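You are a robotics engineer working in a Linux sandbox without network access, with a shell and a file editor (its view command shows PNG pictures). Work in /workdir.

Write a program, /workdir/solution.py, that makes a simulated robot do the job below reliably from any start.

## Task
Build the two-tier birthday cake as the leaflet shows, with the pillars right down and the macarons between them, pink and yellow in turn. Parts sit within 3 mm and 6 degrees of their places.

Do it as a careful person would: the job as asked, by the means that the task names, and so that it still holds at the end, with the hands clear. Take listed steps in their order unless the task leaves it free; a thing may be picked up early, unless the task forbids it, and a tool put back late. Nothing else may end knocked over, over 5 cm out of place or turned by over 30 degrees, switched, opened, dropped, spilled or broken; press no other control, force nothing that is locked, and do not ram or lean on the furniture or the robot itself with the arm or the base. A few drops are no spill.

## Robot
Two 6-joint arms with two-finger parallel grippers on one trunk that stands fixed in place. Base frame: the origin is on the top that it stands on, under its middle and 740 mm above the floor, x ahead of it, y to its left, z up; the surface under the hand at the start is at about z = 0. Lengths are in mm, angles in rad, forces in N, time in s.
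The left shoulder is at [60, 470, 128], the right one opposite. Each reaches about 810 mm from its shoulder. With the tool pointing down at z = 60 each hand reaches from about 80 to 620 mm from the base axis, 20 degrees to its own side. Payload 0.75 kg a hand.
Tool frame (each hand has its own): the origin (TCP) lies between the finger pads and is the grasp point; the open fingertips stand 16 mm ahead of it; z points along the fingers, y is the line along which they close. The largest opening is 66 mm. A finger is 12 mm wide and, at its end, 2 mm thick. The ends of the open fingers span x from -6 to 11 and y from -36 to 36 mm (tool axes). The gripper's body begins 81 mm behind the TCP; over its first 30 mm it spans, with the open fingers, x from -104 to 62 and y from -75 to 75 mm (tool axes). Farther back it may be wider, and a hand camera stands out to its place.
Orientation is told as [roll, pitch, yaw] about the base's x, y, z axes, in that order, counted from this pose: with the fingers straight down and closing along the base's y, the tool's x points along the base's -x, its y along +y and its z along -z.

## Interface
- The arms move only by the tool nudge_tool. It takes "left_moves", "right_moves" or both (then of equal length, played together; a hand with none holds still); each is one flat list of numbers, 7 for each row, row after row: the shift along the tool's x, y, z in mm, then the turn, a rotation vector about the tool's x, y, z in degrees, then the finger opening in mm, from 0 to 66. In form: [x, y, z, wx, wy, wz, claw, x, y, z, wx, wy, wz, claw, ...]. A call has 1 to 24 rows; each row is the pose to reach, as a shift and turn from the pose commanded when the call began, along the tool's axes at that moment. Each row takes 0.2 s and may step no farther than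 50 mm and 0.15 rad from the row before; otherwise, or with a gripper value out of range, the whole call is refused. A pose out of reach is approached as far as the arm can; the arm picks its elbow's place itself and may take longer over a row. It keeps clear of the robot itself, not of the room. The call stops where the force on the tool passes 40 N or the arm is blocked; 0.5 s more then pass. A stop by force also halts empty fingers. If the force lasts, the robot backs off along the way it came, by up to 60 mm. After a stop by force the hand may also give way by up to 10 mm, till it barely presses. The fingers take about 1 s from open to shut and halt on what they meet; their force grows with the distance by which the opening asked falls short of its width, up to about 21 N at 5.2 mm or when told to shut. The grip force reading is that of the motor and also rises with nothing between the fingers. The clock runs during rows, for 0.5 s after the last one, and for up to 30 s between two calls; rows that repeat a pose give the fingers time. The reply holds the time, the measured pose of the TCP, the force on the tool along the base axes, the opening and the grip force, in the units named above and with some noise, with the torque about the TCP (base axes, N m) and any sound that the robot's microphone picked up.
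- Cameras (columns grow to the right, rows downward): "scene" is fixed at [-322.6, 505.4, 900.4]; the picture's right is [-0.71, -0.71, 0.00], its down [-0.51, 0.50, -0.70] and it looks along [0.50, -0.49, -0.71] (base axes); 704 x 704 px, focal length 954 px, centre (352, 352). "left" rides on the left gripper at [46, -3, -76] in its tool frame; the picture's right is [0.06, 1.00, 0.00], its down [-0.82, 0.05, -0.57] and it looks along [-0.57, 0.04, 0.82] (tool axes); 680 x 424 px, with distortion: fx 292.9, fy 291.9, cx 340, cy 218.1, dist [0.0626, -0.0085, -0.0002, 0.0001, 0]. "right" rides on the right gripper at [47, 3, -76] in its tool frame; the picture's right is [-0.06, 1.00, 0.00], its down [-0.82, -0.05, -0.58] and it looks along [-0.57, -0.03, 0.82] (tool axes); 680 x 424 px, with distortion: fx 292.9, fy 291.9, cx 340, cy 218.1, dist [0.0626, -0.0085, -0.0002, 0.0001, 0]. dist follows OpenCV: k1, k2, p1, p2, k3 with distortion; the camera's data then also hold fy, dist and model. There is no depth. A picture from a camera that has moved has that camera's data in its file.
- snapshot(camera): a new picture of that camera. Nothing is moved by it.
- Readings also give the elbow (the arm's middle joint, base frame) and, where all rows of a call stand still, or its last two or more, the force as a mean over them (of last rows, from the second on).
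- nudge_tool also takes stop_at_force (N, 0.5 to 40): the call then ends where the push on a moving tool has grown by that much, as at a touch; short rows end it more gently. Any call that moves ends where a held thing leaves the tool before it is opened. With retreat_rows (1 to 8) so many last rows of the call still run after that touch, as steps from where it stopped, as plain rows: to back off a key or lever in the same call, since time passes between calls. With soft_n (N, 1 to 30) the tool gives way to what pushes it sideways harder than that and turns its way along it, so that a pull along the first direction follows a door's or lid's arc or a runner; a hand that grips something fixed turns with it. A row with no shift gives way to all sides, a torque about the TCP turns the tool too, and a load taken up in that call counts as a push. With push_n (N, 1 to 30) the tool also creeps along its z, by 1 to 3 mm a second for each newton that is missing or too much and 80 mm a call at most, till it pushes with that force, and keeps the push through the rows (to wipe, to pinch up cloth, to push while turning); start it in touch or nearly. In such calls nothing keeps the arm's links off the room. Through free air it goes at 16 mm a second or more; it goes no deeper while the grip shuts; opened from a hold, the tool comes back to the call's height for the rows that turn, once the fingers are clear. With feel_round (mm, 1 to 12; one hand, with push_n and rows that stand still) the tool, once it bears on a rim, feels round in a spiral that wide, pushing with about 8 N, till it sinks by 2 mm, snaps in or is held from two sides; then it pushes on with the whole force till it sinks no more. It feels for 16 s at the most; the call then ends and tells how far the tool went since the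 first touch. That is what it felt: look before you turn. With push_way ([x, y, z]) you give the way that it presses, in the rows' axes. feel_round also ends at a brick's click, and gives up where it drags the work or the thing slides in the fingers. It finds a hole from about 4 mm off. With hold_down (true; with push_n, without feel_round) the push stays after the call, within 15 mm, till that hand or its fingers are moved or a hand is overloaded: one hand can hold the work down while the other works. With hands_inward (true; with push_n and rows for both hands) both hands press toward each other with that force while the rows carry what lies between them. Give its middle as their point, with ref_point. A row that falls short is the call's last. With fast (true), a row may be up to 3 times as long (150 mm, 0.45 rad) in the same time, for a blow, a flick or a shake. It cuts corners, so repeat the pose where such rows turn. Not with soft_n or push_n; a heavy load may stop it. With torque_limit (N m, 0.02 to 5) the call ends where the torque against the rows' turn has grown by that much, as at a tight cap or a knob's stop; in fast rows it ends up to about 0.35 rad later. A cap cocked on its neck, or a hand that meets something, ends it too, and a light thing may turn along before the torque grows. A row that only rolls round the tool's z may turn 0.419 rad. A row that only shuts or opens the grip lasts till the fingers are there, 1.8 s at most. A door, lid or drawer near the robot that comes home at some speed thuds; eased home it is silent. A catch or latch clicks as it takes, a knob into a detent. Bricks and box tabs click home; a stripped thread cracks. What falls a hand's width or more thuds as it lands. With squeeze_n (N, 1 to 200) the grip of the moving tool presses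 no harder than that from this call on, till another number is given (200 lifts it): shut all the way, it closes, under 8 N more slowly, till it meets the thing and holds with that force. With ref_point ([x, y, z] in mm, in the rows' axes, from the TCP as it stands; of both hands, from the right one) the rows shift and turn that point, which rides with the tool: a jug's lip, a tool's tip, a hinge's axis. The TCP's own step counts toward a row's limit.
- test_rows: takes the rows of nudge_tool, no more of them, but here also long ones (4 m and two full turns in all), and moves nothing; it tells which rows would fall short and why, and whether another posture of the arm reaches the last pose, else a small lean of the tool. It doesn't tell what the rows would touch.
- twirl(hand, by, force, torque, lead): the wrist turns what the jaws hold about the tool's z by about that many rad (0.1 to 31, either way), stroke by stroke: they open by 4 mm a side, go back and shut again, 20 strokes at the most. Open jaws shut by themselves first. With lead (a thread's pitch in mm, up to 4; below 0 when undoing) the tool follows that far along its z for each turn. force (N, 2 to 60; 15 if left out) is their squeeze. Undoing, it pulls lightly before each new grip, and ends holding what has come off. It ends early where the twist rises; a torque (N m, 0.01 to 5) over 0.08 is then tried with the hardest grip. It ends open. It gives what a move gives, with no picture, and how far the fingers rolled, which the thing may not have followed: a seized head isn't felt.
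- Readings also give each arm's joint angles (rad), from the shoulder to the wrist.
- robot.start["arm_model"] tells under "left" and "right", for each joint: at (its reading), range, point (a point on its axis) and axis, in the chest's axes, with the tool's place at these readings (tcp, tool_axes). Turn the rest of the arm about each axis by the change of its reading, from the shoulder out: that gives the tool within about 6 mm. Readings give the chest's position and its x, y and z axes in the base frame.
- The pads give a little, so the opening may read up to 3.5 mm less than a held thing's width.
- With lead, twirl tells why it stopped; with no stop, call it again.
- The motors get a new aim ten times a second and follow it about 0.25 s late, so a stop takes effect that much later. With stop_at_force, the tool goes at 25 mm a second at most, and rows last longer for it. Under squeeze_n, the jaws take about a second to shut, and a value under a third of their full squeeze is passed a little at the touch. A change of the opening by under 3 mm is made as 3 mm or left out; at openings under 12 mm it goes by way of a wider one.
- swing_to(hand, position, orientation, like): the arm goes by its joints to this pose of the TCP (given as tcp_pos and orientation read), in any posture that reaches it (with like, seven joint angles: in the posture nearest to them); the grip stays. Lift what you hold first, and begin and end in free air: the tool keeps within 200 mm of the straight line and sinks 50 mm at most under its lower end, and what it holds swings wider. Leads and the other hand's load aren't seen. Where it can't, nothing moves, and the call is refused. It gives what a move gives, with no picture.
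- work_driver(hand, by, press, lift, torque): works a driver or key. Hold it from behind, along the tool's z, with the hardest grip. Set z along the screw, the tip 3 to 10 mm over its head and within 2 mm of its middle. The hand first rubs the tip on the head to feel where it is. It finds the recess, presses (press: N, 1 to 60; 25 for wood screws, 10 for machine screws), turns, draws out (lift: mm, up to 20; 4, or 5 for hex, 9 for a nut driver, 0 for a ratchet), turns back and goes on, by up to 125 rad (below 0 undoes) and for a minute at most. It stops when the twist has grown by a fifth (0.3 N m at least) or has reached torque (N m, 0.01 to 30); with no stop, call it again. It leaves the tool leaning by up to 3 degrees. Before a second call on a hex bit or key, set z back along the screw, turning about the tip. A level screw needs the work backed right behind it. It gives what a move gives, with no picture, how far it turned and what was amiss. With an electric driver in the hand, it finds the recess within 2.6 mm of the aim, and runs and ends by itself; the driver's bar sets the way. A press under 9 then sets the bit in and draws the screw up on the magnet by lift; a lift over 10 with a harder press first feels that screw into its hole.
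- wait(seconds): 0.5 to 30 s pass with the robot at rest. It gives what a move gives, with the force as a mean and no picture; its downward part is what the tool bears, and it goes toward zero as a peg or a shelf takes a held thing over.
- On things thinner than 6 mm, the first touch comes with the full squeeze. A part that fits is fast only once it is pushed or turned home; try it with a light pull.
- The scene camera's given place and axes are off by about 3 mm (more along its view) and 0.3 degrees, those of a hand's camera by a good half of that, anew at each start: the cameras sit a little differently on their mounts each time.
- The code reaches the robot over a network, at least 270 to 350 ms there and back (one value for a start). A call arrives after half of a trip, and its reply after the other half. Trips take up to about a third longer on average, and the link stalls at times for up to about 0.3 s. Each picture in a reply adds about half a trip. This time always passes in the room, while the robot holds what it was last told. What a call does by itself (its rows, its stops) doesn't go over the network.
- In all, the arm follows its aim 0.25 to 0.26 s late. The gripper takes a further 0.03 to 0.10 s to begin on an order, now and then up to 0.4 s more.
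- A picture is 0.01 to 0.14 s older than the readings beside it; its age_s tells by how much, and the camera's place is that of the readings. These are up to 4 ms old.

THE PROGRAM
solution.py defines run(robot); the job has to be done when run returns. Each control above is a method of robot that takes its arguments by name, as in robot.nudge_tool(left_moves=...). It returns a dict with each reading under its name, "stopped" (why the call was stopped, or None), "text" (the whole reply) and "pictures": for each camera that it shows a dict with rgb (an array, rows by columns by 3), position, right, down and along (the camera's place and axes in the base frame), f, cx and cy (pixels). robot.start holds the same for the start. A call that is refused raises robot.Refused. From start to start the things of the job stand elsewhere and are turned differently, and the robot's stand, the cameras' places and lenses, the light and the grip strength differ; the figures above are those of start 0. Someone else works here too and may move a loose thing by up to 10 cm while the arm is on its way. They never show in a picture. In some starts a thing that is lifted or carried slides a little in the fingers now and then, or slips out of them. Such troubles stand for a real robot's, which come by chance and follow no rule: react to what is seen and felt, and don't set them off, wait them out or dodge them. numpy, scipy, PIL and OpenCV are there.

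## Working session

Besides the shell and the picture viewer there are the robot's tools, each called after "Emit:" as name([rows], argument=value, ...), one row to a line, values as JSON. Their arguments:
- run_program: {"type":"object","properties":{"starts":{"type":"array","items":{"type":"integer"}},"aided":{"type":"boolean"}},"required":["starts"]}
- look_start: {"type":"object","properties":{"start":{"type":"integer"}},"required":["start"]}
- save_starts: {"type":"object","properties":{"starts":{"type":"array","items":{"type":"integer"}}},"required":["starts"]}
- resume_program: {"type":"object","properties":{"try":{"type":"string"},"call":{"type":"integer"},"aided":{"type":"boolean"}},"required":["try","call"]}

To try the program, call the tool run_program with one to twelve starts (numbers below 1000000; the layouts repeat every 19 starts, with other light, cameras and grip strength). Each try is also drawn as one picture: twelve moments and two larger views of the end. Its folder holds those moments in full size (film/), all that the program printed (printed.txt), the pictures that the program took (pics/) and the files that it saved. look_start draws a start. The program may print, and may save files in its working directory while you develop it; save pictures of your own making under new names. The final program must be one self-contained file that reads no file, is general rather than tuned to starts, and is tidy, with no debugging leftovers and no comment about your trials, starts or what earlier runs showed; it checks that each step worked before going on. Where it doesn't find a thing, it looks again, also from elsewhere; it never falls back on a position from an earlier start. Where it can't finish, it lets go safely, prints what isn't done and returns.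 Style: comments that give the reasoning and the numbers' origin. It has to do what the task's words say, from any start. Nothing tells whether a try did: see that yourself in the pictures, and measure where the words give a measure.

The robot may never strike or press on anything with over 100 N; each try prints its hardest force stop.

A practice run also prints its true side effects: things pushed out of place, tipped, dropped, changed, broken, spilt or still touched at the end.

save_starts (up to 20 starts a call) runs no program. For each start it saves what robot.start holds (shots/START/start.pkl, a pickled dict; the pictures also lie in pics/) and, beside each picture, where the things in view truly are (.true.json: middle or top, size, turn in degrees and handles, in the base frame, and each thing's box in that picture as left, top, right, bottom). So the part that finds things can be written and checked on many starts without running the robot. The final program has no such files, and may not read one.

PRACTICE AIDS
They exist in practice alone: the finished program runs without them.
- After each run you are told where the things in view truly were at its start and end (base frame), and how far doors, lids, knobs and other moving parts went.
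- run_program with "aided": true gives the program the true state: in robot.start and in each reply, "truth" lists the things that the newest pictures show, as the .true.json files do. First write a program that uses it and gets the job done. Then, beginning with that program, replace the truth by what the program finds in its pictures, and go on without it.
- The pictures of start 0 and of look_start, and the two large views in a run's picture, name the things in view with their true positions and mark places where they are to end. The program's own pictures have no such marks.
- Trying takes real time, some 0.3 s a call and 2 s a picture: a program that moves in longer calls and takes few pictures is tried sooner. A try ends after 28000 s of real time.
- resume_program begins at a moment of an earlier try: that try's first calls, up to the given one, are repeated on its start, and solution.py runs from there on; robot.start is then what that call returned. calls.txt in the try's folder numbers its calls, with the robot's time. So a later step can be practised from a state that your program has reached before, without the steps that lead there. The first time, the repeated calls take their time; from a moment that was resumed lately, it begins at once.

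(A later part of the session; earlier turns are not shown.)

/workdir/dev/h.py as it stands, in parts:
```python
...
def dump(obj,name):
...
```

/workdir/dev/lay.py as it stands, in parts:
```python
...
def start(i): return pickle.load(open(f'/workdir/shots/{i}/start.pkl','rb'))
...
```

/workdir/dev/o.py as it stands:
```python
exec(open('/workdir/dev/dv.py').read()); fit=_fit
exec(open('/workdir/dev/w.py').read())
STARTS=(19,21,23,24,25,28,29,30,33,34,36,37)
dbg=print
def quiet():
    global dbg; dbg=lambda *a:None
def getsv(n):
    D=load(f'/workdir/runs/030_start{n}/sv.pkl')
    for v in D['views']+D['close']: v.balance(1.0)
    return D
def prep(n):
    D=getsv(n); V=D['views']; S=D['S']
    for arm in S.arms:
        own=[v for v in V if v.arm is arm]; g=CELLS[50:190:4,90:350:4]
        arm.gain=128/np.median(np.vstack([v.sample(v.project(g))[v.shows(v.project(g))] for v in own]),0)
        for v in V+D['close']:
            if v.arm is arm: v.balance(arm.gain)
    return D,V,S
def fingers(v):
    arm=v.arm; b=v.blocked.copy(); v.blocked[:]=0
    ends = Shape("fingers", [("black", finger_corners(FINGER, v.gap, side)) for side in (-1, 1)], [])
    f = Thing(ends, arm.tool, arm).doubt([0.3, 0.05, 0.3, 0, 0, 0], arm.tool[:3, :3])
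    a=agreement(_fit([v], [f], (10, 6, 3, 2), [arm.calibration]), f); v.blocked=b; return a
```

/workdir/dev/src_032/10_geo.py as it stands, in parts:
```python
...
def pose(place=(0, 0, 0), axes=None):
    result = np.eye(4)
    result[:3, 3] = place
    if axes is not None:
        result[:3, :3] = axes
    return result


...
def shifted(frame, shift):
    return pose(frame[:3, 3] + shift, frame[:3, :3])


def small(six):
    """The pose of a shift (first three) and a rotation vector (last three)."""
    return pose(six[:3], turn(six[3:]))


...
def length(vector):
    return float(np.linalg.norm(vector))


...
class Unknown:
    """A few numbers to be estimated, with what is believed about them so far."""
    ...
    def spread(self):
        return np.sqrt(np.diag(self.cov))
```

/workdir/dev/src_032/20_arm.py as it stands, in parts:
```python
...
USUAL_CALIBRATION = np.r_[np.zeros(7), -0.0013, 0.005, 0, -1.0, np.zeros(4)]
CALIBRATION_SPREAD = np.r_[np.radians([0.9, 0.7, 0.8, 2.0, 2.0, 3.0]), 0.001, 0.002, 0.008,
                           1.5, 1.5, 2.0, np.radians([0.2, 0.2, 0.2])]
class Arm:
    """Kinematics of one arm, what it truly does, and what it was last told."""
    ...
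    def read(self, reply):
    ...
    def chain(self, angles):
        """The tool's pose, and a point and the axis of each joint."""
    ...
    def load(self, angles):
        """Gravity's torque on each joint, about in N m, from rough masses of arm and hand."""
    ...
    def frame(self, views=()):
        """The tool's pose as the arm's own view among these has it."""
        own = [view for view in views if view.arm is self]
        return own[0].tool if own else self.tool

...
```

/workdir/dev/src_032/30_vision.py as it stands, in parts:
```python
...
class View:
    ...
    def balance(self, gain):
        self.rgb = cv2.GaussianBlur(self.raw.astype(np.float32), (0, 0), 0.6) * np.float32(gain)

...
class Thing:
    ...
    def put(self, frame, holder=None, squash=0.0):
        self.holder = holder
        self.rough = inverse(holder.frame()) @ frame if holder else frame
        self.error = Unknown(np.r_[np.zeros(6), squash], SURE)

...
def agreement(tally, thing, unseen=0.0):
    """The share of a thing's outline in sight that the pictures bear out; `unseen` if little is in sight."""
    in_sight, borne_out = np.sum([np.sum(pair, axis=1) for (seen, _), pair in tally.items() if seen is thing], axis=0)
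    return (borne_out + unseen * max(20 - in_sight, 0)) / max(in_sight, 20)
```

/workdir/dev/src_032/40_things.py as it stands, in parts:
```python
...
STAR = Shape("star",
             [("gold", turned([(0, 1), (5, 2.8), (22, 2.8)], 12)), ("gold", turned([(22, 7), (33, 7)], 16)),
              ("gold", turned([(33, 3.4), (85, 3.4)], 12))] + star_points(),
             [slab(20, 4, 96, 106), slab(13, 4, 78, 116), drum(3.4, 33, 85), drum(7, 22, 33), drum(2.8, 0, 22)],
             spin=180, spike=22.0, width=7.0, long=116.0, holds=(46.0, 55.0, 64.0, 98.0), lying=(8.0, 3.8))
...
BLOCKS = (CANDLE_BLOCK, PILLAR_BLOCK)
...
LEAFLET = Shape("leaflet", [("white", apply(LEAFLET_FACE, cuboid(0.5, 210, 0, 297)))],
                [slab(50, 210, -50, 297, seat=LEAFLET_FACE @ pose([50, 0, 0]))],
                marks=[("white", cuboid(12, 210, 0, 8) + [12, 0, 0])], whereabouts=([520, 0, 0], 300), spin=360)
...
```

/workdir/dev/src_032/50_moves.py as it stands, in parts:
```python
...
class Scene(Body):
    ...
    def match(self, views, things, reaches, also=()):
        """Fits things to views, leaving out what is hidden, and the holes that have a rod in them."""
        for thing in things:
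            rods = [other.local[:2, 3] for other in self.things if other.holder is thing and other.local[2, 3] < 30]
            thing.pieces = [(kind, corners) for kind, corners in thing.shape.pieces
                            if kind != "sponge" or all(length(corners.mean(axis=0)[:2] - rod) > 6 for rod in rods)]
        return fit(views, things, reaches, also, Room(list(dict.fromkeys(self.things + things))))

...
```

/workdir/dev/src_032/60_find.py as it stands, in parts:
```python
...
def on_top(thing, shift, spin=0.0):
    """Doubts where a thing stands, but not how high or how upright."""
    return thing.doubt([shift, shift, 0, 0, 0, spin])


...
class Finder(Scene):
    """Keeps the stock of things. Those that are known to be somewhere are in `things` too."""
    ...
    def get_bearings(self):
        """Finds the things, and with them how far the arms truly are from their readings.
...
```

```bash
cd /workdir; for n in 3 4; do echo "== $n"; grep -E "STEP|PICK|miss|slip|seated|lowered|around|droop" runs/032_start$n/dbg.txt | awk '/STEP 3 /,/STEP 6 /' | cut -c1-190; done
```

```text
== 3
=== STEP 3 call 143 t 283.7 real 339 cpu 49
PICK pillar left h78/30 call 143 283.7
   around [-0.74 -0.63  0.66] TRUE [169.0, 223.0, 59.0] tilt 0 yaw -99.0 est-true [ 0.2  0.1 -0. ]
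      slip [0.31 0.38 0.3 ] [-0.67 -0.31 -0.03] gap 14.5
      slip [ 0.07 -1.13  0.66] [ 1.17 -0.69  0.09] gap 14.5
   miss [ 2.18 73.12  1.37] agree 0.74 0.91 TRUE [284.0, 57.0, 139.0] tilt 1 yaw -28.0 est-true [1.9 1.3 1.1]
      slip [ 0.83 -0.27  0.83] [ 0.37  0.48 -0.1 ] gap 14.5
   miss [ 0.19 60.96  0.47] agree 0.72 0.90 TRUE [287.0, 56.0, 127.0] tilt 0 yaw -27.0 est-true [1.3 2.4 1. ]
   lowered 53.0 [-0.71 -0.85 -0.34] [0.4 0.4 1.3] TRUE [286.0, 55.0, 118.0] tilt 0 yaw -27.0 est-true [1.6 2.7 1.7]
   lowered 35.7 [0.08 0.59 0.98] [-1.  -0.7  2.1] TRUE [287.0, 57.0, 102.0] tilt 1 yaw -27.0 est-true [1.4 2.3 1.6]
   lowered 18.3 [0.7  0.02 0.37] [-1.2  0.   1.4] TRUE [287.0, 56.0, 84.0] tilt 0 yaw -27.0 est-true [2.  2.5 1.7]
   lowered 1.0 [0.62 0.16 0.4 ] [0.3 1.1 3.3] TRUE [287.0, 56.0, 67.0] tilt 1 yaw -27.0 est-true [1.9 2.8 1.4]
   seated pillar [-40.21  39.95  12.05] [ 0.14 -0.32  0.  ] squash 0.000 agree 0.94 0.80 TRUE [286.0, 57.0, 67.0] tilt 0 yaw -27.0 est-true [1.9 1.4 0.1]
=== STEP 4 call 172 t 334.2 real 392 cpu 52
PICK pink macaron left h14/15s call 172 334.2
   around [-1.46 -0.53  0.89] TRUE [94.0, -97.0, 11.0] tilt 0 yaw -152.0 est-true [ 3.1  3.1 -0.5]
      slip [ 0.73 -0.6  -0.66] [-0.8   0.3   0.02] gap 35.2
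      slip [-0.06 -0.56 -0.8 ] [-0.07  0.35  0.02] gap 35.2
   miss [ 0.81 11.44  0.4 ] agree 0.83 0.64 TRUE [325.0, 90.0, 91.0] tilt 1 yaw -148.0 est-true [1.9 2.4 0.9]
      slip [ 0.04 -0.02  0.01] [-0.88  0.28  0.  ] gap 35.0
   miss [0.72 2.45 1.12] agree 0.84 0.66 TRUE [325.0, 90.0, 82.0] tilt 1 yaw -148.0 est-true [1.1 1.7 0.9]
   seated pink macaron [-0.11 71.33 70.46] [-1.1   0.52 -0.  ] squash 0.000 agree 0.93 0.67 TRUE [325.0, 90.0, 81.0] tilt 0 yaw -148.0 est-true [ 1.3  0.9 -0. ]
=== STEP 5 call 200 t 380.3 real 437 cpu 56
PICK yellow macaron right h14/30 call 200 380.3
   around [0.25 0.04 0.08] TRUE [210.0, -200.0, 11.0] tilt 0 yaw -115.0 est-true [ 1.1  0.4 -0.5]
      slip [ 0.48 -0.84 -0.94] [-1.44 -2.04  0.02] gap 35.0
      slip [ 0.42 -0.22  0.07] [ 2.76  5.2  -0.16] gap 35.0
   miss [ 2.82 13.74  5.67] agree 0.82 0.93 TRUE [403.0, 21.0, 94.0] tilt 2 yaw -8.0 est-true [0.9 1.7 0.2]
      slip [-0.81  0.22 -0.05] [-2.88 -4.44  0.08] gap 35.0
   miss [0.43 1.14 4.91] agree 0.80 0.93 TRUE [400.0, 22.0, 81.0] tilt 3 yaw -7.0 est-true [1.1 0.6 0.6]
      slip [ 0.05 -0.25 -0.29] [-0.6  -0.99  0.08] gap 35.0
   miss [0.6  2.63 1.35] agree 0.84 0.92 TRUE [399.0, 21.0, 84.0] tilt 2 yaw -7.0 est-true [ 1.5  1.2 -0.9]
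   seated yellow macaron [71.39 -1.08 70.28] [ 0.39  0.62 -0.  ] squash 0.000 agree 0.94 0.95 TRUE [399.0, 21.0, 81.0] tilt 0 yaw -7.0 est-true [ 1.2  0.8 -0.2]
=== STEP 6 call 227 t 426.2 real 484 cpu 60
== 4
=== STEP 3 call 151 t 297.4 real 360 cpu 54
PICK pillar left h78/30 call 151 297.4
   around [0.58 0.92 0.75] TRUE [325.0, 232.0, 59.0] tilt 0 yaw -85.0 est-true [ 0.3 -1.8 -0. ]
      slip [-6.67 -1.51  4.2 ] [-0.   -3.4   0.59] gap 14.7
      slip [ 3.78  0.35 -0.28] [-0.59  3.55 -0.06] gap 14.5
   miss [ 3.22 72.36  3.78] agree 0.69 0.89 TRUE [335.0, 51.0, 134.0] tilt 3 yaw 24.0 est-true [-2.7 -0.3  5.4]
      slip [ 0.83 -0.59 -1.11] [ 0.57  0.44 -0.01] gap 14.5
   miss [ 0.53 58.61  0.98] agree 0.68 0.83 TRUE [333.0, 50.0, 122.0] tilt 1 yaw 24.0 est-true [-3.  -0.8  3.6]
      slip [ 0.1   0.01 -1.24] [-0.01 -0.52 -0.07] gap 14.5
   miss [ 0.25 60.92  0.59] agree 0.79 0.88 TRUE [332.0, 49.0, 125.0] tilt 1 yaw 25.0 est-true [-2.1 -0.6  2.9]
   lowered 53.0 [ 0.29 -0.13  0.74] [ 0.7 -3.8  0.3] TRUE [333.0, 50.0, 118.0] tilt 1 yaw 25.0 est-true [-2.7 -1.5  2.7]
   lowered 35.7 [-0.35 -0.27 -0.02] [-0.1 -0.1  1.4] TRUE [332.0, 50.0, 100.0] tilt 0 yaw 24.0 est-true [-2.7 -1.7  2.7]
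   lowered 18.3 [-0.49  0.05 -0.36] [ 0.2 -0.6  0.6] TRUE [332.0, 50.0, 82.0] tilt 0 yaw 24.0 est-true [-2.6 -1.3  3. ]
   lowered 1.0 [-0.06 -0.06  1.06] [-2.  -0.2  4.3] TRUE [333.0, 50.0, 67.0] tilt 0 yaw 24.0 est-true [-3.1 -1.5  2.1]
   seated pillar [-38.49  41.17  13.45] [ 0.64 -1.31  0.  ] squash 0.000 agree 0.90 0.81 TRUE [332.0, 50.0, 67.0] tilt 0 yaw 24.0 est-true [-1.8 -0.8  1.4]
=== STEP 4 call 187 t 354.5 real 418 cpu 58
PICK pink macaron right h14/30 call 187 354.5
   around [-0.34  0.08 -0.17] TRUE [381.0, -388.0, 11.0] tilt 0 yaw 115.0 est-true [-3.2 -4.4 -0.5]
      slip [-0.83  1.17 -1.03] [1.46 2.33 0.18] gap 34.8
      slip [-0.25 -0.24 -0.02] [-1.07 -2.23  0.15] gap 34.8
   miss [ 3.61 11.45  2.67] agree 0.88 0.81 TRUE [372.0, 80.0, 92.0] tilt 3 yaw -11.0 est-true [-1.1 -2.2 -0.1]
      slip [-0.14 -0.27 -0.01] [ 1.18 -0.08  0.16] gap 34.8
   miss [0.67 3.36 1.2 ] agree 0.84 0.79 TRUE [373.0, 76.0, 83.0] tilt 0 yaw -11.0 est-true [-0.3 -1.1  0.9]
   seated pink macaron [-0.59 71.01 69.7 ] [-0.74 -0.61 -0.  ] squash 0.000 agree 0.86 0.82 TRUE [373.0, 76.0, 81.0] tilt 0 yaw -11.0 est-true [-1.5 -2.1 -0.8]
=== STEP 5 call 213 t 400.3 real 462 cpu 62
PICK yellow macaron right h14/15 call 213 400.3
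   around [-0.46  0.81  0.27] TRUE [203.0, -185.0, 11.0] tilt 0 yaw -84.0 est-true [-3.5 -0.5 -0.5]
      slip [ 1.11 -2.08 -0.26] [ 0.16 -1.23  0.24] gap 34.6
      slip [-0.13 -0.13 -0.18] [ 0.25 -0.46  0.18] gap 34.6
   miss [ 1.68 12.07  0.23] agree 0.91 0.89 TRUE [440.0, -3.0, 92.0] tilt 2 yaw -61.0 est-true [-2.7 -3.1  0.6]
      slip [ 0.2   0.01 -0.19] [-0.04  0.43 -0.11] gap 34.6
   miss [0.8  2.14 0.54] agree 0.90 0.89 TRUE [438.0, -1.0, 83.0] tilt 2 yaw -61.0 est-true [-2.5 -3.2 -0.4]
   seated yellow macaron [71.35 -0.09 70.62] [ 0.64 -0.28  0.  ] squash -0.000 agree 0.97 0.89 TRUE [438.0, -1.0, 81.0] tilt 0 yaw -62.0 est-true [-2.6 -3.7  0.1]
=== STEP 6 call 239 t 442.4 real 506 cpu 65
```

```bash
cd /workdir; cat dev/f7.py dev/sv.py; python3 - <<'E'
import pickle,numpy as np
for n in (0,3,4,5,17):
    s=pickle.load(open(f'/workdir/shots/{n}/start.pkl','rb'))
    print(n,s['chest position'],s['chest axes'],s['arm_model']['left']['point'][:2],s['arm_model']['right']['point'][:2],s['arm_model']['right']['axis'][0], {k:s['pictures']['left'][k] for k in ('f','fy','cx','cy','dist')})
E
```

```text
exec(open("/workdir/dev/o.py").read())
if len(sys.argv)!=2: quiet()
NM={'pillar':'white cake pillar','candle':'red candle','star':'gold star topper','top tier':'small white cake','large cake':'large blue cake'}
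for n in [int(a) for a in sys.argv[1:]] or STARTS:
    D=getsv(n); T=D['truth']; t0=time.time(); old=D['S']
    class R: start=D['start']
    S=Finder(R); S.left,S.right=S.arms=old.arms
    def close():
        for v in D['close']: v.balance(v.arm.gain)
        return D['close']
    S.survey=lambda:list(D['views']); S.circle=lambda *a:close()
    S.get_bearings(); out=[]; sh=S.cake.place[:2]-T['large blue cake'][0]['centre'][:2]
    for t in S.stock:
        if t not in S.things: out.append(t.shape.name+' LOST'); continue
        tt=T.get(NM.get(t.shape.name,t.shape.name))
        if t.shape is LEAFLET: out.append('leaflet %s'%np.round(t.place[:2]))
        if not tt or (t.holder and t.shape in RODS and not is_lying(t.frame())): continue
        c=apply(t.frame(),[0,0,getattr(t.shape,'long',0)/2]); u=min(tt,key=lambda u:length(u['centre'][:2]-c[:2]))
        out.append('%s%s%s'%(t.shape.name[:3],np.round(c[:2]-u['centre'][:2]-sh).astype(int),'' if t.shape.spin<20 else '%.0fd'%wrap(np.degrees(bearing(t.frame()[:3,0]))-u['yaw'],t.shape.spin)))
    print(n,'%.0fs'%(time.time()-t0),'shift',sh,' '.join(out),flush=True)
    if os.environ.get('SHOW'):
        t=S.stock[int(os.environ['SHOW'])]; V=D['views']+D['close']; S.test(V,t,3,(8,4,2)); ims=[]
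        for v in V:
            if v.shows(v.project(t.place+UP*10)): ims.append(cut(v,[t],apply(t.frame(),[0,0,getattr(t.shape,'long',20)/2]),70,70,4))
        sheet(ims,6,'/workdir/v/a.jpg')
from dv import *
STARTS=(19,21,23,24,25,28,29,30,33,34,36,37)
def getsv(n):
    D=load(f'/workdir/runs/030_start{n}/sv.pkl')
    for v in D['views']+D['close']: v.balance(1.0)
    return D
0 [0.0, -0.1, 127.9] [[1.0, -0.0002, 0.0], [0.0002, 1.0, 0.0], [0.0, 0.0, 1.0]] [[60.0, 470.0, -48.0], [60.0, 470.0, 0.0]] [[60.0, -470.0, -48.0], [60.0, -470.0, 0.0]] [0.0, 0.0, 1.0] {'f': 292.9, 'fy': 291.9, 'cx': 340.0, 'cy': 218.1, 'dist': array([ 0.0626, -0.0085, -0.0002,  0.0001,  0.    ])}
3 [0.0, 0.0, 128.1] [[1.0, -0.0002, 0.0], [0.0002, 1.0, 0.0], [0.0, 0.0, 1.0]] [[60.0, 470.0, -48.0], [60.0, 470.0, 0.0]] [[60.0, -470.0, -48.0], [60.0, -470.0, 0.0]] [0.0, 0.0, 1.0] {'f': 292.9, 'fy': 291.9, 'cx': 340.0, 'cy': 218.1, 'dist': array([ 0.0626, -0.0085, -0.0002,  0.0001,  0.    ])}
4 [-0.0, -0.2, 128.1] [[1.0, -0.0002, 0.0], [0.0002, 1.0, 0.0], [0.0, 0.0, 1.0]] [[60.0, 470.0, -48.0], [60.0, 470.0, 0.0]] [[60.0, -470.0, -48.0], [60.0, -470.0, 0.0]] [0.0, 0.0, 1.0] {'f': 292.9, 'fy': 291.9, 'cx': 340.0, 'cy': 218.1, 'dist': array([ 0.0626, -0.0085, -0.0002,  0.0001,  0.    ])}
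5 [0.1, -0.1, 128.0] [[1.0, -0.0002, 0.0], [0.0002, 1.0, 0.0], [0.0, 0.0, 1.0]] [[60.0, 470.0, -48.0], [60.0, 470.0, 0.0]] [[60.0, -470.0, -48.0], [60.0, -470.0, 0.0]] [0.0, 0.0, 1.0] {'f': 292.9, 'fy': 291.9, 'cx': 340.0, 'cy': 218.1, 'dist': array([ 0.0626, -0.0085, -0.0002,  0.0001,  0.    ])}
17 [-0.0, 0.1, 128.0] [[1.0, 0.0, 0.0], [0.0, 1.0, 0.0], [0.0, 0.0, 1.0]] [[60.0, 470.0, -48.0], [60.0, 470.0, 0.0]] [[60.0, -470.0, -48.0], [60.0, -470.0, 0.0]] [0.0, 0.0, 1.0] {'f': 292.9, 'fy': 291.9, 'cx': 340.0, 'cy': 218.1, 'dist': array([ 0.0626, -0.0085, -0.0002,  0.0001,  0.    ])}
```

```bash
cd /workdir; cat > dev/g1.py <<'E'
exec(open("/workdir/dev/o.py").read())
quiet()
NM={'pillar':'white cake pillar','candle':'red candle','star':'gold star topper','top tier':'small white cake','large cake':'large blue cake'}
for n in [int(a) for a in sys.argv[1:]] or STARTS:
    D=getsv(n); T=D['truth']; t0=time.time(); old=D['S']
    class R: start=D['start']
    S=Finder(R); S.left,S.right=S.arms=old.arms
    def close():
        for v in D['close']: v.balance(v.arm.gain)
        return D['close']
    S.survey=lambda:list(D['views']); S.circle=lambda *a:close()
    S.get_bearings(); S.survey=S.circle=None; S.robot=None
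    for v in D['views']+D['close']: v.cached=(None,None)
    dump((S,D['views']+D['close'],T),f'/workdir/runs/030_start{n}/bear.pkl'); print(n,flush=True)
E
(python3 dev/g1.py 19 21 23 24 25 28 > /tmp/d1.txt 2>&1 &); python3 dev/g1.py 29 30 33 34 36 37; sleep 10; cat /tmp/d1.txt
cat > dev/g2.py <<'E'
exec(open("/workdir/dev/o.py").read())
quiet()
NM={'pillar':'white cake pillar','candle':'red candle','star':'gold star topper','top tier':'small white cake','large cake':'large blue cake'}
def calibrated(self, angles):
    value = self.calibration.value
    give = np.array([0, value[6], value[7], value[8], value[8], 0])
    tool,p,l=self.chain(angles + value[:6] + give * self.load(angles))
    B=pose(self.points[0]*[1,1,0])@small(np.r_[value[15:20],0])@pose(-self.points[0]*[1,1,0])
    return B@tool,p,l
Arm.calibrated=calibrated
Arm.camera=property(lambda s:s.mount@small(s.calibration.value[9:15]))
for n in [int(a) for a in sys.argv[1:]] or STARTS:
    S,V,T=load(f'/workdir/runs/030_start{n}/bear.pkl')
    for v in V: v.balance(v.arm.gain)
    things=[t for t in S.things if t.pieces and t.shape not in (LEAFLET,STAR,*BLOCKS)]
    for t in things:
        tt=T.get(NM.get(t.shape.name,t.shape.name)); c=t.place; u=min(tt,key=lambda u:length(u['centre'][:2]-c[:2]))
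        if length(u['centre'][:2]-c[:2])>20: things.remove(t); continue
        t.put(shifted(t.frame(),np.r_[u['centre'][:2]-c[:2],0])); on_top(t,0.3,0.01*(t.shape.spin>15))
    old=[a.calibration.value.copy() for a in S.arms]
    for name,ex in (('none',[.01]*3+[1e-5]*2),('base',[6,6,3,.01,.01])):
        for a,o in zip(S.arms,old):
            a.calibration=Unknown(np.r_[USUAL_CALIBRATION,np.zeros(5)],np.r_[CALIBRATION_SPREAD,ex]); a.calibration.value[:15]=o
        for t in things: t.error.value[:]=0; on_top(t,0.3,0.01*(t.shape.spin>15))
        for v in V: v.error.value[:]=0; v.cached=(None,None)
        ta=S.match(V,things,(20,12,8,5,3,2),[a.calibration for a in S.arms])
        E=np.array([v.error.value for v in V])
        print(n,name,'agree %.3f'%np.mean([agreement(ta,t) for t in things]),'viewerr',np.sqrt((E[:,:3]**2).mean(0)),np.degrees(np.sqrt((E[:,3:]**2).mean(0))),
          *([ (a.calibration.value[15:18],np.degrees(a.calibration.value[18:20])) for a in S.arms] if name=='base' else []),flush=True)
    print('   sd',S.left.calibration.spread[15:18],np.degrees(S.left.calibration.spread[18:]))
E
(python3 dev/g2.py 19 21 23 24  > /tmp/d1.txt 2>&1 &); python3 dev/g2.py 30 33 36 37; sleep 10; cat /tmp/d1.txt
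```

```text
29
30
33
34
36
37
19
21
23
24
25
28
30 none agree 0.825 viewerr [1.36 0.91 0.64] [0.19 0.16 0.1 ]
30 base agree 0.829 viewerr [0.21 0.25 0.31] [0.06 0.09 0.05] (array([-16.03,   2.39,  -0.96]), array([-0.11, -0.15])) (array([-1.22,  0.19,  1.47]), array([-0.05,  0.17]))
   sd [1.25 0.92 1.65] [0.15 0.14]
33 none agree 0.803 viewerr [0.81 0.73 0.6 ] [0.15 0.13 0.05]
33 base agree 0.805 viewerr [0.23 0.17 0.37] [0.05 0.07 0.03] (array([ 8.14, -0.07,  1.14]), array([-0.  , -0.02])) (array([-8.59, -0.51,  0.87]), array([0.  , 0.33]))
   sd [1.13 0.87 1.66] [0.15 0.13]
36 none agree 0.795 viewerr [0.88 0.66 0.46] [0.17 0.09 0.07]
36 base agree 0.807 viewerr [0.28 0.22 0.27] [0.05 0.05 0.05] (array([-5.97,  0.43, -0.64]), array([-0.17,  0.36])) (array([-8.66,  2.39,  0.06]), array([ 0.07, -0.3 ]))
   sd [1.26 0.96 1.59] [0.15 0.15]
37 none agree 0.784 viewerr [0.7  1.08 0.34] [0.16 0.13 0.09]
37 base agree 0.785 viewerr [0.26 0.29 0.38] [0.06 0.06 0.04] (array([-2.37, -0.94, -0.4 ]), array([-0.07, -0.06])) (array([-9.92,  1.62,  0.87]), array([-0.41, -0.1 ]))
   sd [1.14 0.87 1.63] [0.15 0.12]
19 none agree 0.824 viewerr [0.48 0.36 0.47] [0.1  0.1  0.03]
19 base agree 0.822 viewerr [0.26 0.26 0.31] [0.04 0.06 0.03] (array([-0.97,  0.38, -0.38]), array([-0.27, -0.49])) (array([1.84, 0.26, 1.34]), array([-0.08,  0.4 ]))
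   sd [1.26 0.91 1.58] [0.17 0.14]
21 none agree 0.845 viewerr [0.46 0.53 0.36] [0.09 0.06 0.04]
21 base agree 0.843 viewerr [0.19 0.22 0.24] [0.04 0.05 0.03] (array([-0.26,  1.03,  0.46]), array([-0.28, -0.23])) (array([ 1.56, -1.97,  0.57]), array([0.26, 0.2 ]))
   sd [1.33 0.87 1.6 ] [0.15 0.14]
23 none agree 0.815 viewerr [0.61 0.72 0.39] [0.13 0.08 0.09]
23 base agree 0.818 viewerr [0.22 0.3  0.33] [0.07 0.04 0.06] (array([-1.97, -2.72, -0.74]), array([ 0.11, -0.28])) (array([6.18, 0.45, 0.91]), array([ 0.  , -0.03]))
   sd [1.27 0.97 1.68] [0.16 0.15]
24 none agree 0.787 viewerr [0.49 0.35 0.4 ] [0.08 0.08 0.06]
24 base agree 0.791 viewerr [0.2  0.13 0.34] [0.06 0.06 0.06] (array([-0.45, -0.26, -0.6 ]), array([-0.19,  0.29])) (array([3.9 , 1.17, 1.58]), array([-0.17, -0.19]))
   sd [1.17 0.92 1.6 ] [0.16 0.13]
```

```bash
cd /workdir; python3 - <<'E'
s=open('/workdir/dev/g2.py').read()
s=s.replace("(('none',[.01]*3+[1e-5]*2),('base',[6,6,3,.01,.01]))","(('x',[9,.01,.01,1e-5,1e-5]),('xy',[9,4,.01,1e-5,1e-5]))")
s=s.replace("""*([ (a.calibration.value[15:18],np.degrees(a.calibration.value[18:20])) for a in S.arms] if name=='base' else []),flush=True)""","""*[ (a.calibration.value[15:17],np.degrees(a.calibration.value[:6])) for a in S.arms],flush=True)""")
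s=s[:s.index("    print('   sd'")]
open('/workdir/dev/g2.py','w').write(s)
E
(python3 dev/g2.py 19 21 23 24 25 28 > /tmp/d1.txt 2>&1 &); python3 dev/g2.py 29 30 33 34 36 37 | sed 's/array//g'; sleep 10; cat /tmp/d1.txt | sed 's/array//g'
```

```text
29 x agree 0.770 viewerr [0.36 0.42 0.3 ] [0.05 0.06 0.03] (([7.83, 0.  ]), ([-0.49, -0.55,  0.52,  1.52,  1.69, -0.33])) (([ 5.33, -0.  ]), ([-0.36, -0.51,  0.62,  1.13,  1.1 ,  2.07]))
29 xy agree 0.768 viewerr [0.28 0.33 0.26] [0.06 0.06 0.03] (([7.59, 1.99]), ([-0.42, -0.23,  0.32,  1.55,  1.66, -0.26])) (([ 5.4 , -1.31]), ([-0.28, -0.3 ,  0.45,  1.15,  1.11,  2.15]))
30 x agree 0.831 viewerr [0.32 0.43 0.39] [0.05 0.09 0.05] (([-17.4,   0. ]), ([-0.18, -0.25,  0.52,  0.59, -4.69,  0.3 ])) (([-0.24,  0.  ]), ([ 0.08, -0.15,  0.48, -0.17, -0.48, -1.1 ]))
30 xy agree 0.829 viewerr [0.21 0.26 0.34] [0.06 0.09 0.05] (([-17.1 ,   2.65]), ([-0.02,  0.09,  0.3 ,  0.62, -4.75,  0.44])) (([-0.33,  0.25]), ([ 0.07, -0.18,  0.48, -0.17, -0.47, -1.1 ]))
33 x agree 0.804 viewerr [0.26 0.2  0.48] [0.05 0.09 0.03] (([ 8.18, -0.  ]), ([ 0.29,  0.31,  0.32, -1.38,  2.23,  2.23])) (([-7.36, -0.  ]), ([-0.56, -0.14,  0.24,  1.56, -1.62, -3.52]))
33 xy agree 0.804 viewerr [0.27 0.16 0.45] [0.05 0.09 0.03] (([ 8.21, -0.13]), ([ 0.29,  0.29,  0.33, -1.39,  2.24,  2.23])) (([-7.41, -1.06]), ([-0.53,  0.03,  0.11,  1.58, -1.61, -3.49]))
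34 x agree 0.809 viewerr [0.55 0.41 0.43] [0.09 0.09 0.05] (([-3.96,  0.  ]), ([-1.03, -0.36,  0.38,  2.77, -1.11, -0.71])) (([-4.8, -0. ]), ([-0.65,  0.02, -0.16,  1.86, -0.63, -0.13]))
34 xy agree 0.809 viewerr [0.3  0.18 0.31] [0.09 0.1  0.04] (([-4.3,  3.3]), ([-0.92,  0.18,  0.03,  2.81, -1.14, -0.6 ])) (([-4.78, -1.42]), ([-0.59,  0.25, -0.35,  1.89, -0.61, -0.06]))
36 x agree 0.805 viewerr [0.44 0.38 0.34] [0.08 0.07 0.06] (([-4.32,  0.  ]), ([ 0.01, -0.49,  0.34,  0.07, -1.46,  4.42])) (([-10.23,   0.  ]), ([-0.04,  0.67, -0.63, -0.43, -2.04, -0.75]))
36 xy agree 0.805 viewerr [0.35 0.32 0.33] [0.08 0.07 0.06] (([-4.04,  1.61]), ([ 0.12, -0.33,  0.26,  0.09, -1.49,  4.51])) (([-10.13,   2.52]), ([-0.1 ,  0.28, -0.36, -0.47, -2.01, -0.8 ]))
37 x agree 0.787 viewerr [0.57 0.51 0.37] [0.08 0.08 0.05] (([-3.03, -0.  ]), ([ 0.43,  0.29, -0.14, -1.48, -0.75, -2.01])) (([-10.08,   0.  ]), ([ 1.06,  0.68, -0.2 , -3.25, -2.96, -2.11]))
37 xy agree 0.785 viewerr [0.37 0.32 0.34] [0.07 0.07 0.04] (([-2.73, -0.71]), ([ 0.44,  0.13, -0.01, -1.49, -0.76, -2.02])) (([-9.91,  3.51]), ([ 1.01,  0.1 ,  0.25, -3.33, -3.01, -2.15]))
19 x agree 0.822 viewerr [0.32 0.24 0.45] [0.06 0.1  0.03] (([-3.27,  0.  ]), ([-0.33,  0.38, -0.24,  0.55, -0.12, -3.65])) (([3.8, 0. ]), ([ 0.37, -0.03,  0.3 , -1.05,  1.05,  2.81]))
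19 xy agree 0.822 viewerr [0.3  0.25 0.44] [0.07 0.1  0.03] (([-3.44,  0.87]), ([-0.31,  0.55, -0.34,  0.56, -0.12, -3.64])) (([3.75, 0.09]), ([ 0.36, -0.04,  0.31, -1.05,  1.05,  2.8 ]))
21 x agree 0.847 viewerr [0.47 0.51 0.39] [0.07 0.06 0.04] (([-0.57,  0.  ]), ([-0.42, -0.26,  0.57,  1.42, -0.67,  0.5 ])) (([ 1.6, -0. ]), ([-1.65, -0.42,  0.41,  4.07,  0.89,  0.24]))
21 xy agree 0.843 viewerr [0.26 0.26 0.34] [0.05 0.06 0.04] (([-1.07,  1.68]), ([-0.4 ,  0.04,  0.35,  1.44, -0.69,  0.53])) (([ 2.39, -3.38]), ([-1.34, -0.01,  0.09,  4.11,  0.91,  0.54]))
23 x agree 0.814 viewerr [0.35 0.52 0.4 ] [0.1  0.06 0.06] (([-3.7, -0. ]), ([ 1.2 ,  0.9 , -0.32, -3.56, -0.77, -2.93])) (([6.38, 0.  ]), ([ 0.47,  0.25, -0.08, -1.67,  2.13, -2.5 ]))
23 xy agree 0.820 viewerr [0.24 0.28 0.42] [0.08 0.05 0.06] (([-3.85, -3.42]), ([ 1.01,  0.45, -0.04, -3.59, -0.71, -3.11])) (([6.29, 0.55]), ([ 0.44,  0.15,  0.01, -1.69,  2.11, -2.54]))
24 x agree 0.788 viewerr [0.42 0.29 0.36] [0.08 0.08 0.07] (([0.83, 0.  ]), ([ 0.06, -0.12,  0.45, -0.38, -0.1 ,  0.07])) (([3.39, 0.  ]), ([ 0.63,  0.73, -0.47, -2.01,  1.81,  0.34]))
24 xy agree 0.790 viewerr [0.33 0.23 0.37] [0.08 0.08 0.07] (([0.86, 0.88]), ([ 0.1 ,  0.01,  0.38, -0.38, -0.1 ,  0.1 ])) (([3.65, 2.19]), ([ 0.61,  0.32, -0.18, -2.06,  1.79,  0.32]))
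25 x agree 0.838 viewerr [0.25 0.27 0.39] [0.06 0.06 0.04] (([3.31, 0.  ]), ([ 0.47,  0.29,  0.12, -1.5 ,  1.25,  2.47])) (([-9.54,  0.  ]), ([ 0.02,  0.05,  0.48,  0.17, -2.92,  2.24]))
25 xy agree 0.840 viewerr [0.23 0.28 0.39] [0.06 0.06 0.04] (([3.3 , 0.01]), ([ 0.47,  0.3 ,  0.12, -1.49,  1.25,  2.47])) (([-9.63,  0.36]), ([-0.  ,  0.  ,  0.51,  0.17, -2.92,  2.22]))
28 x agree 0.795 viewerr [0.38 0.45 0.4 ] [0.07 0.06 0.05] (([-0.8,  0. ]), ([-1.01, -0.55,  0.59,  2.68, -0.56,  1.7 ])) (([-2.75,  0.  ]), ([-0.21,  0.01,  0.08,  0.53, -0.92, -0.8 ]))
28 xy agree 0.793 viewerr [0.2  0.3  0.35] [0.08 0.07 0.05] (([-0.39,  2.96]), ([-0.77, -0.21,  0.38,  2.7 , -0.62,  1.93])) (([-2.9 ,  0.23]), ([-0.22,  0.  ,  0.06,  0.52, -0.9 , -0.8 ]))
```

```bash
cd /workdir && ls && wc -l src/*
```

```text
build.sh
dev
pics
runs
shots
solution.py
src
start0
tab.py
v
v_list.txt
   115 src/10_geo.py
   309 src/20_arm.py
   354 src/30_vision.py
   233 src/40_things.py
   171 src/50_moves.py
   164 src/55_grips.py
   220 src/60_find.py
   298 src/70_skills.py
   173 src/80_job.py
  2037 total
```

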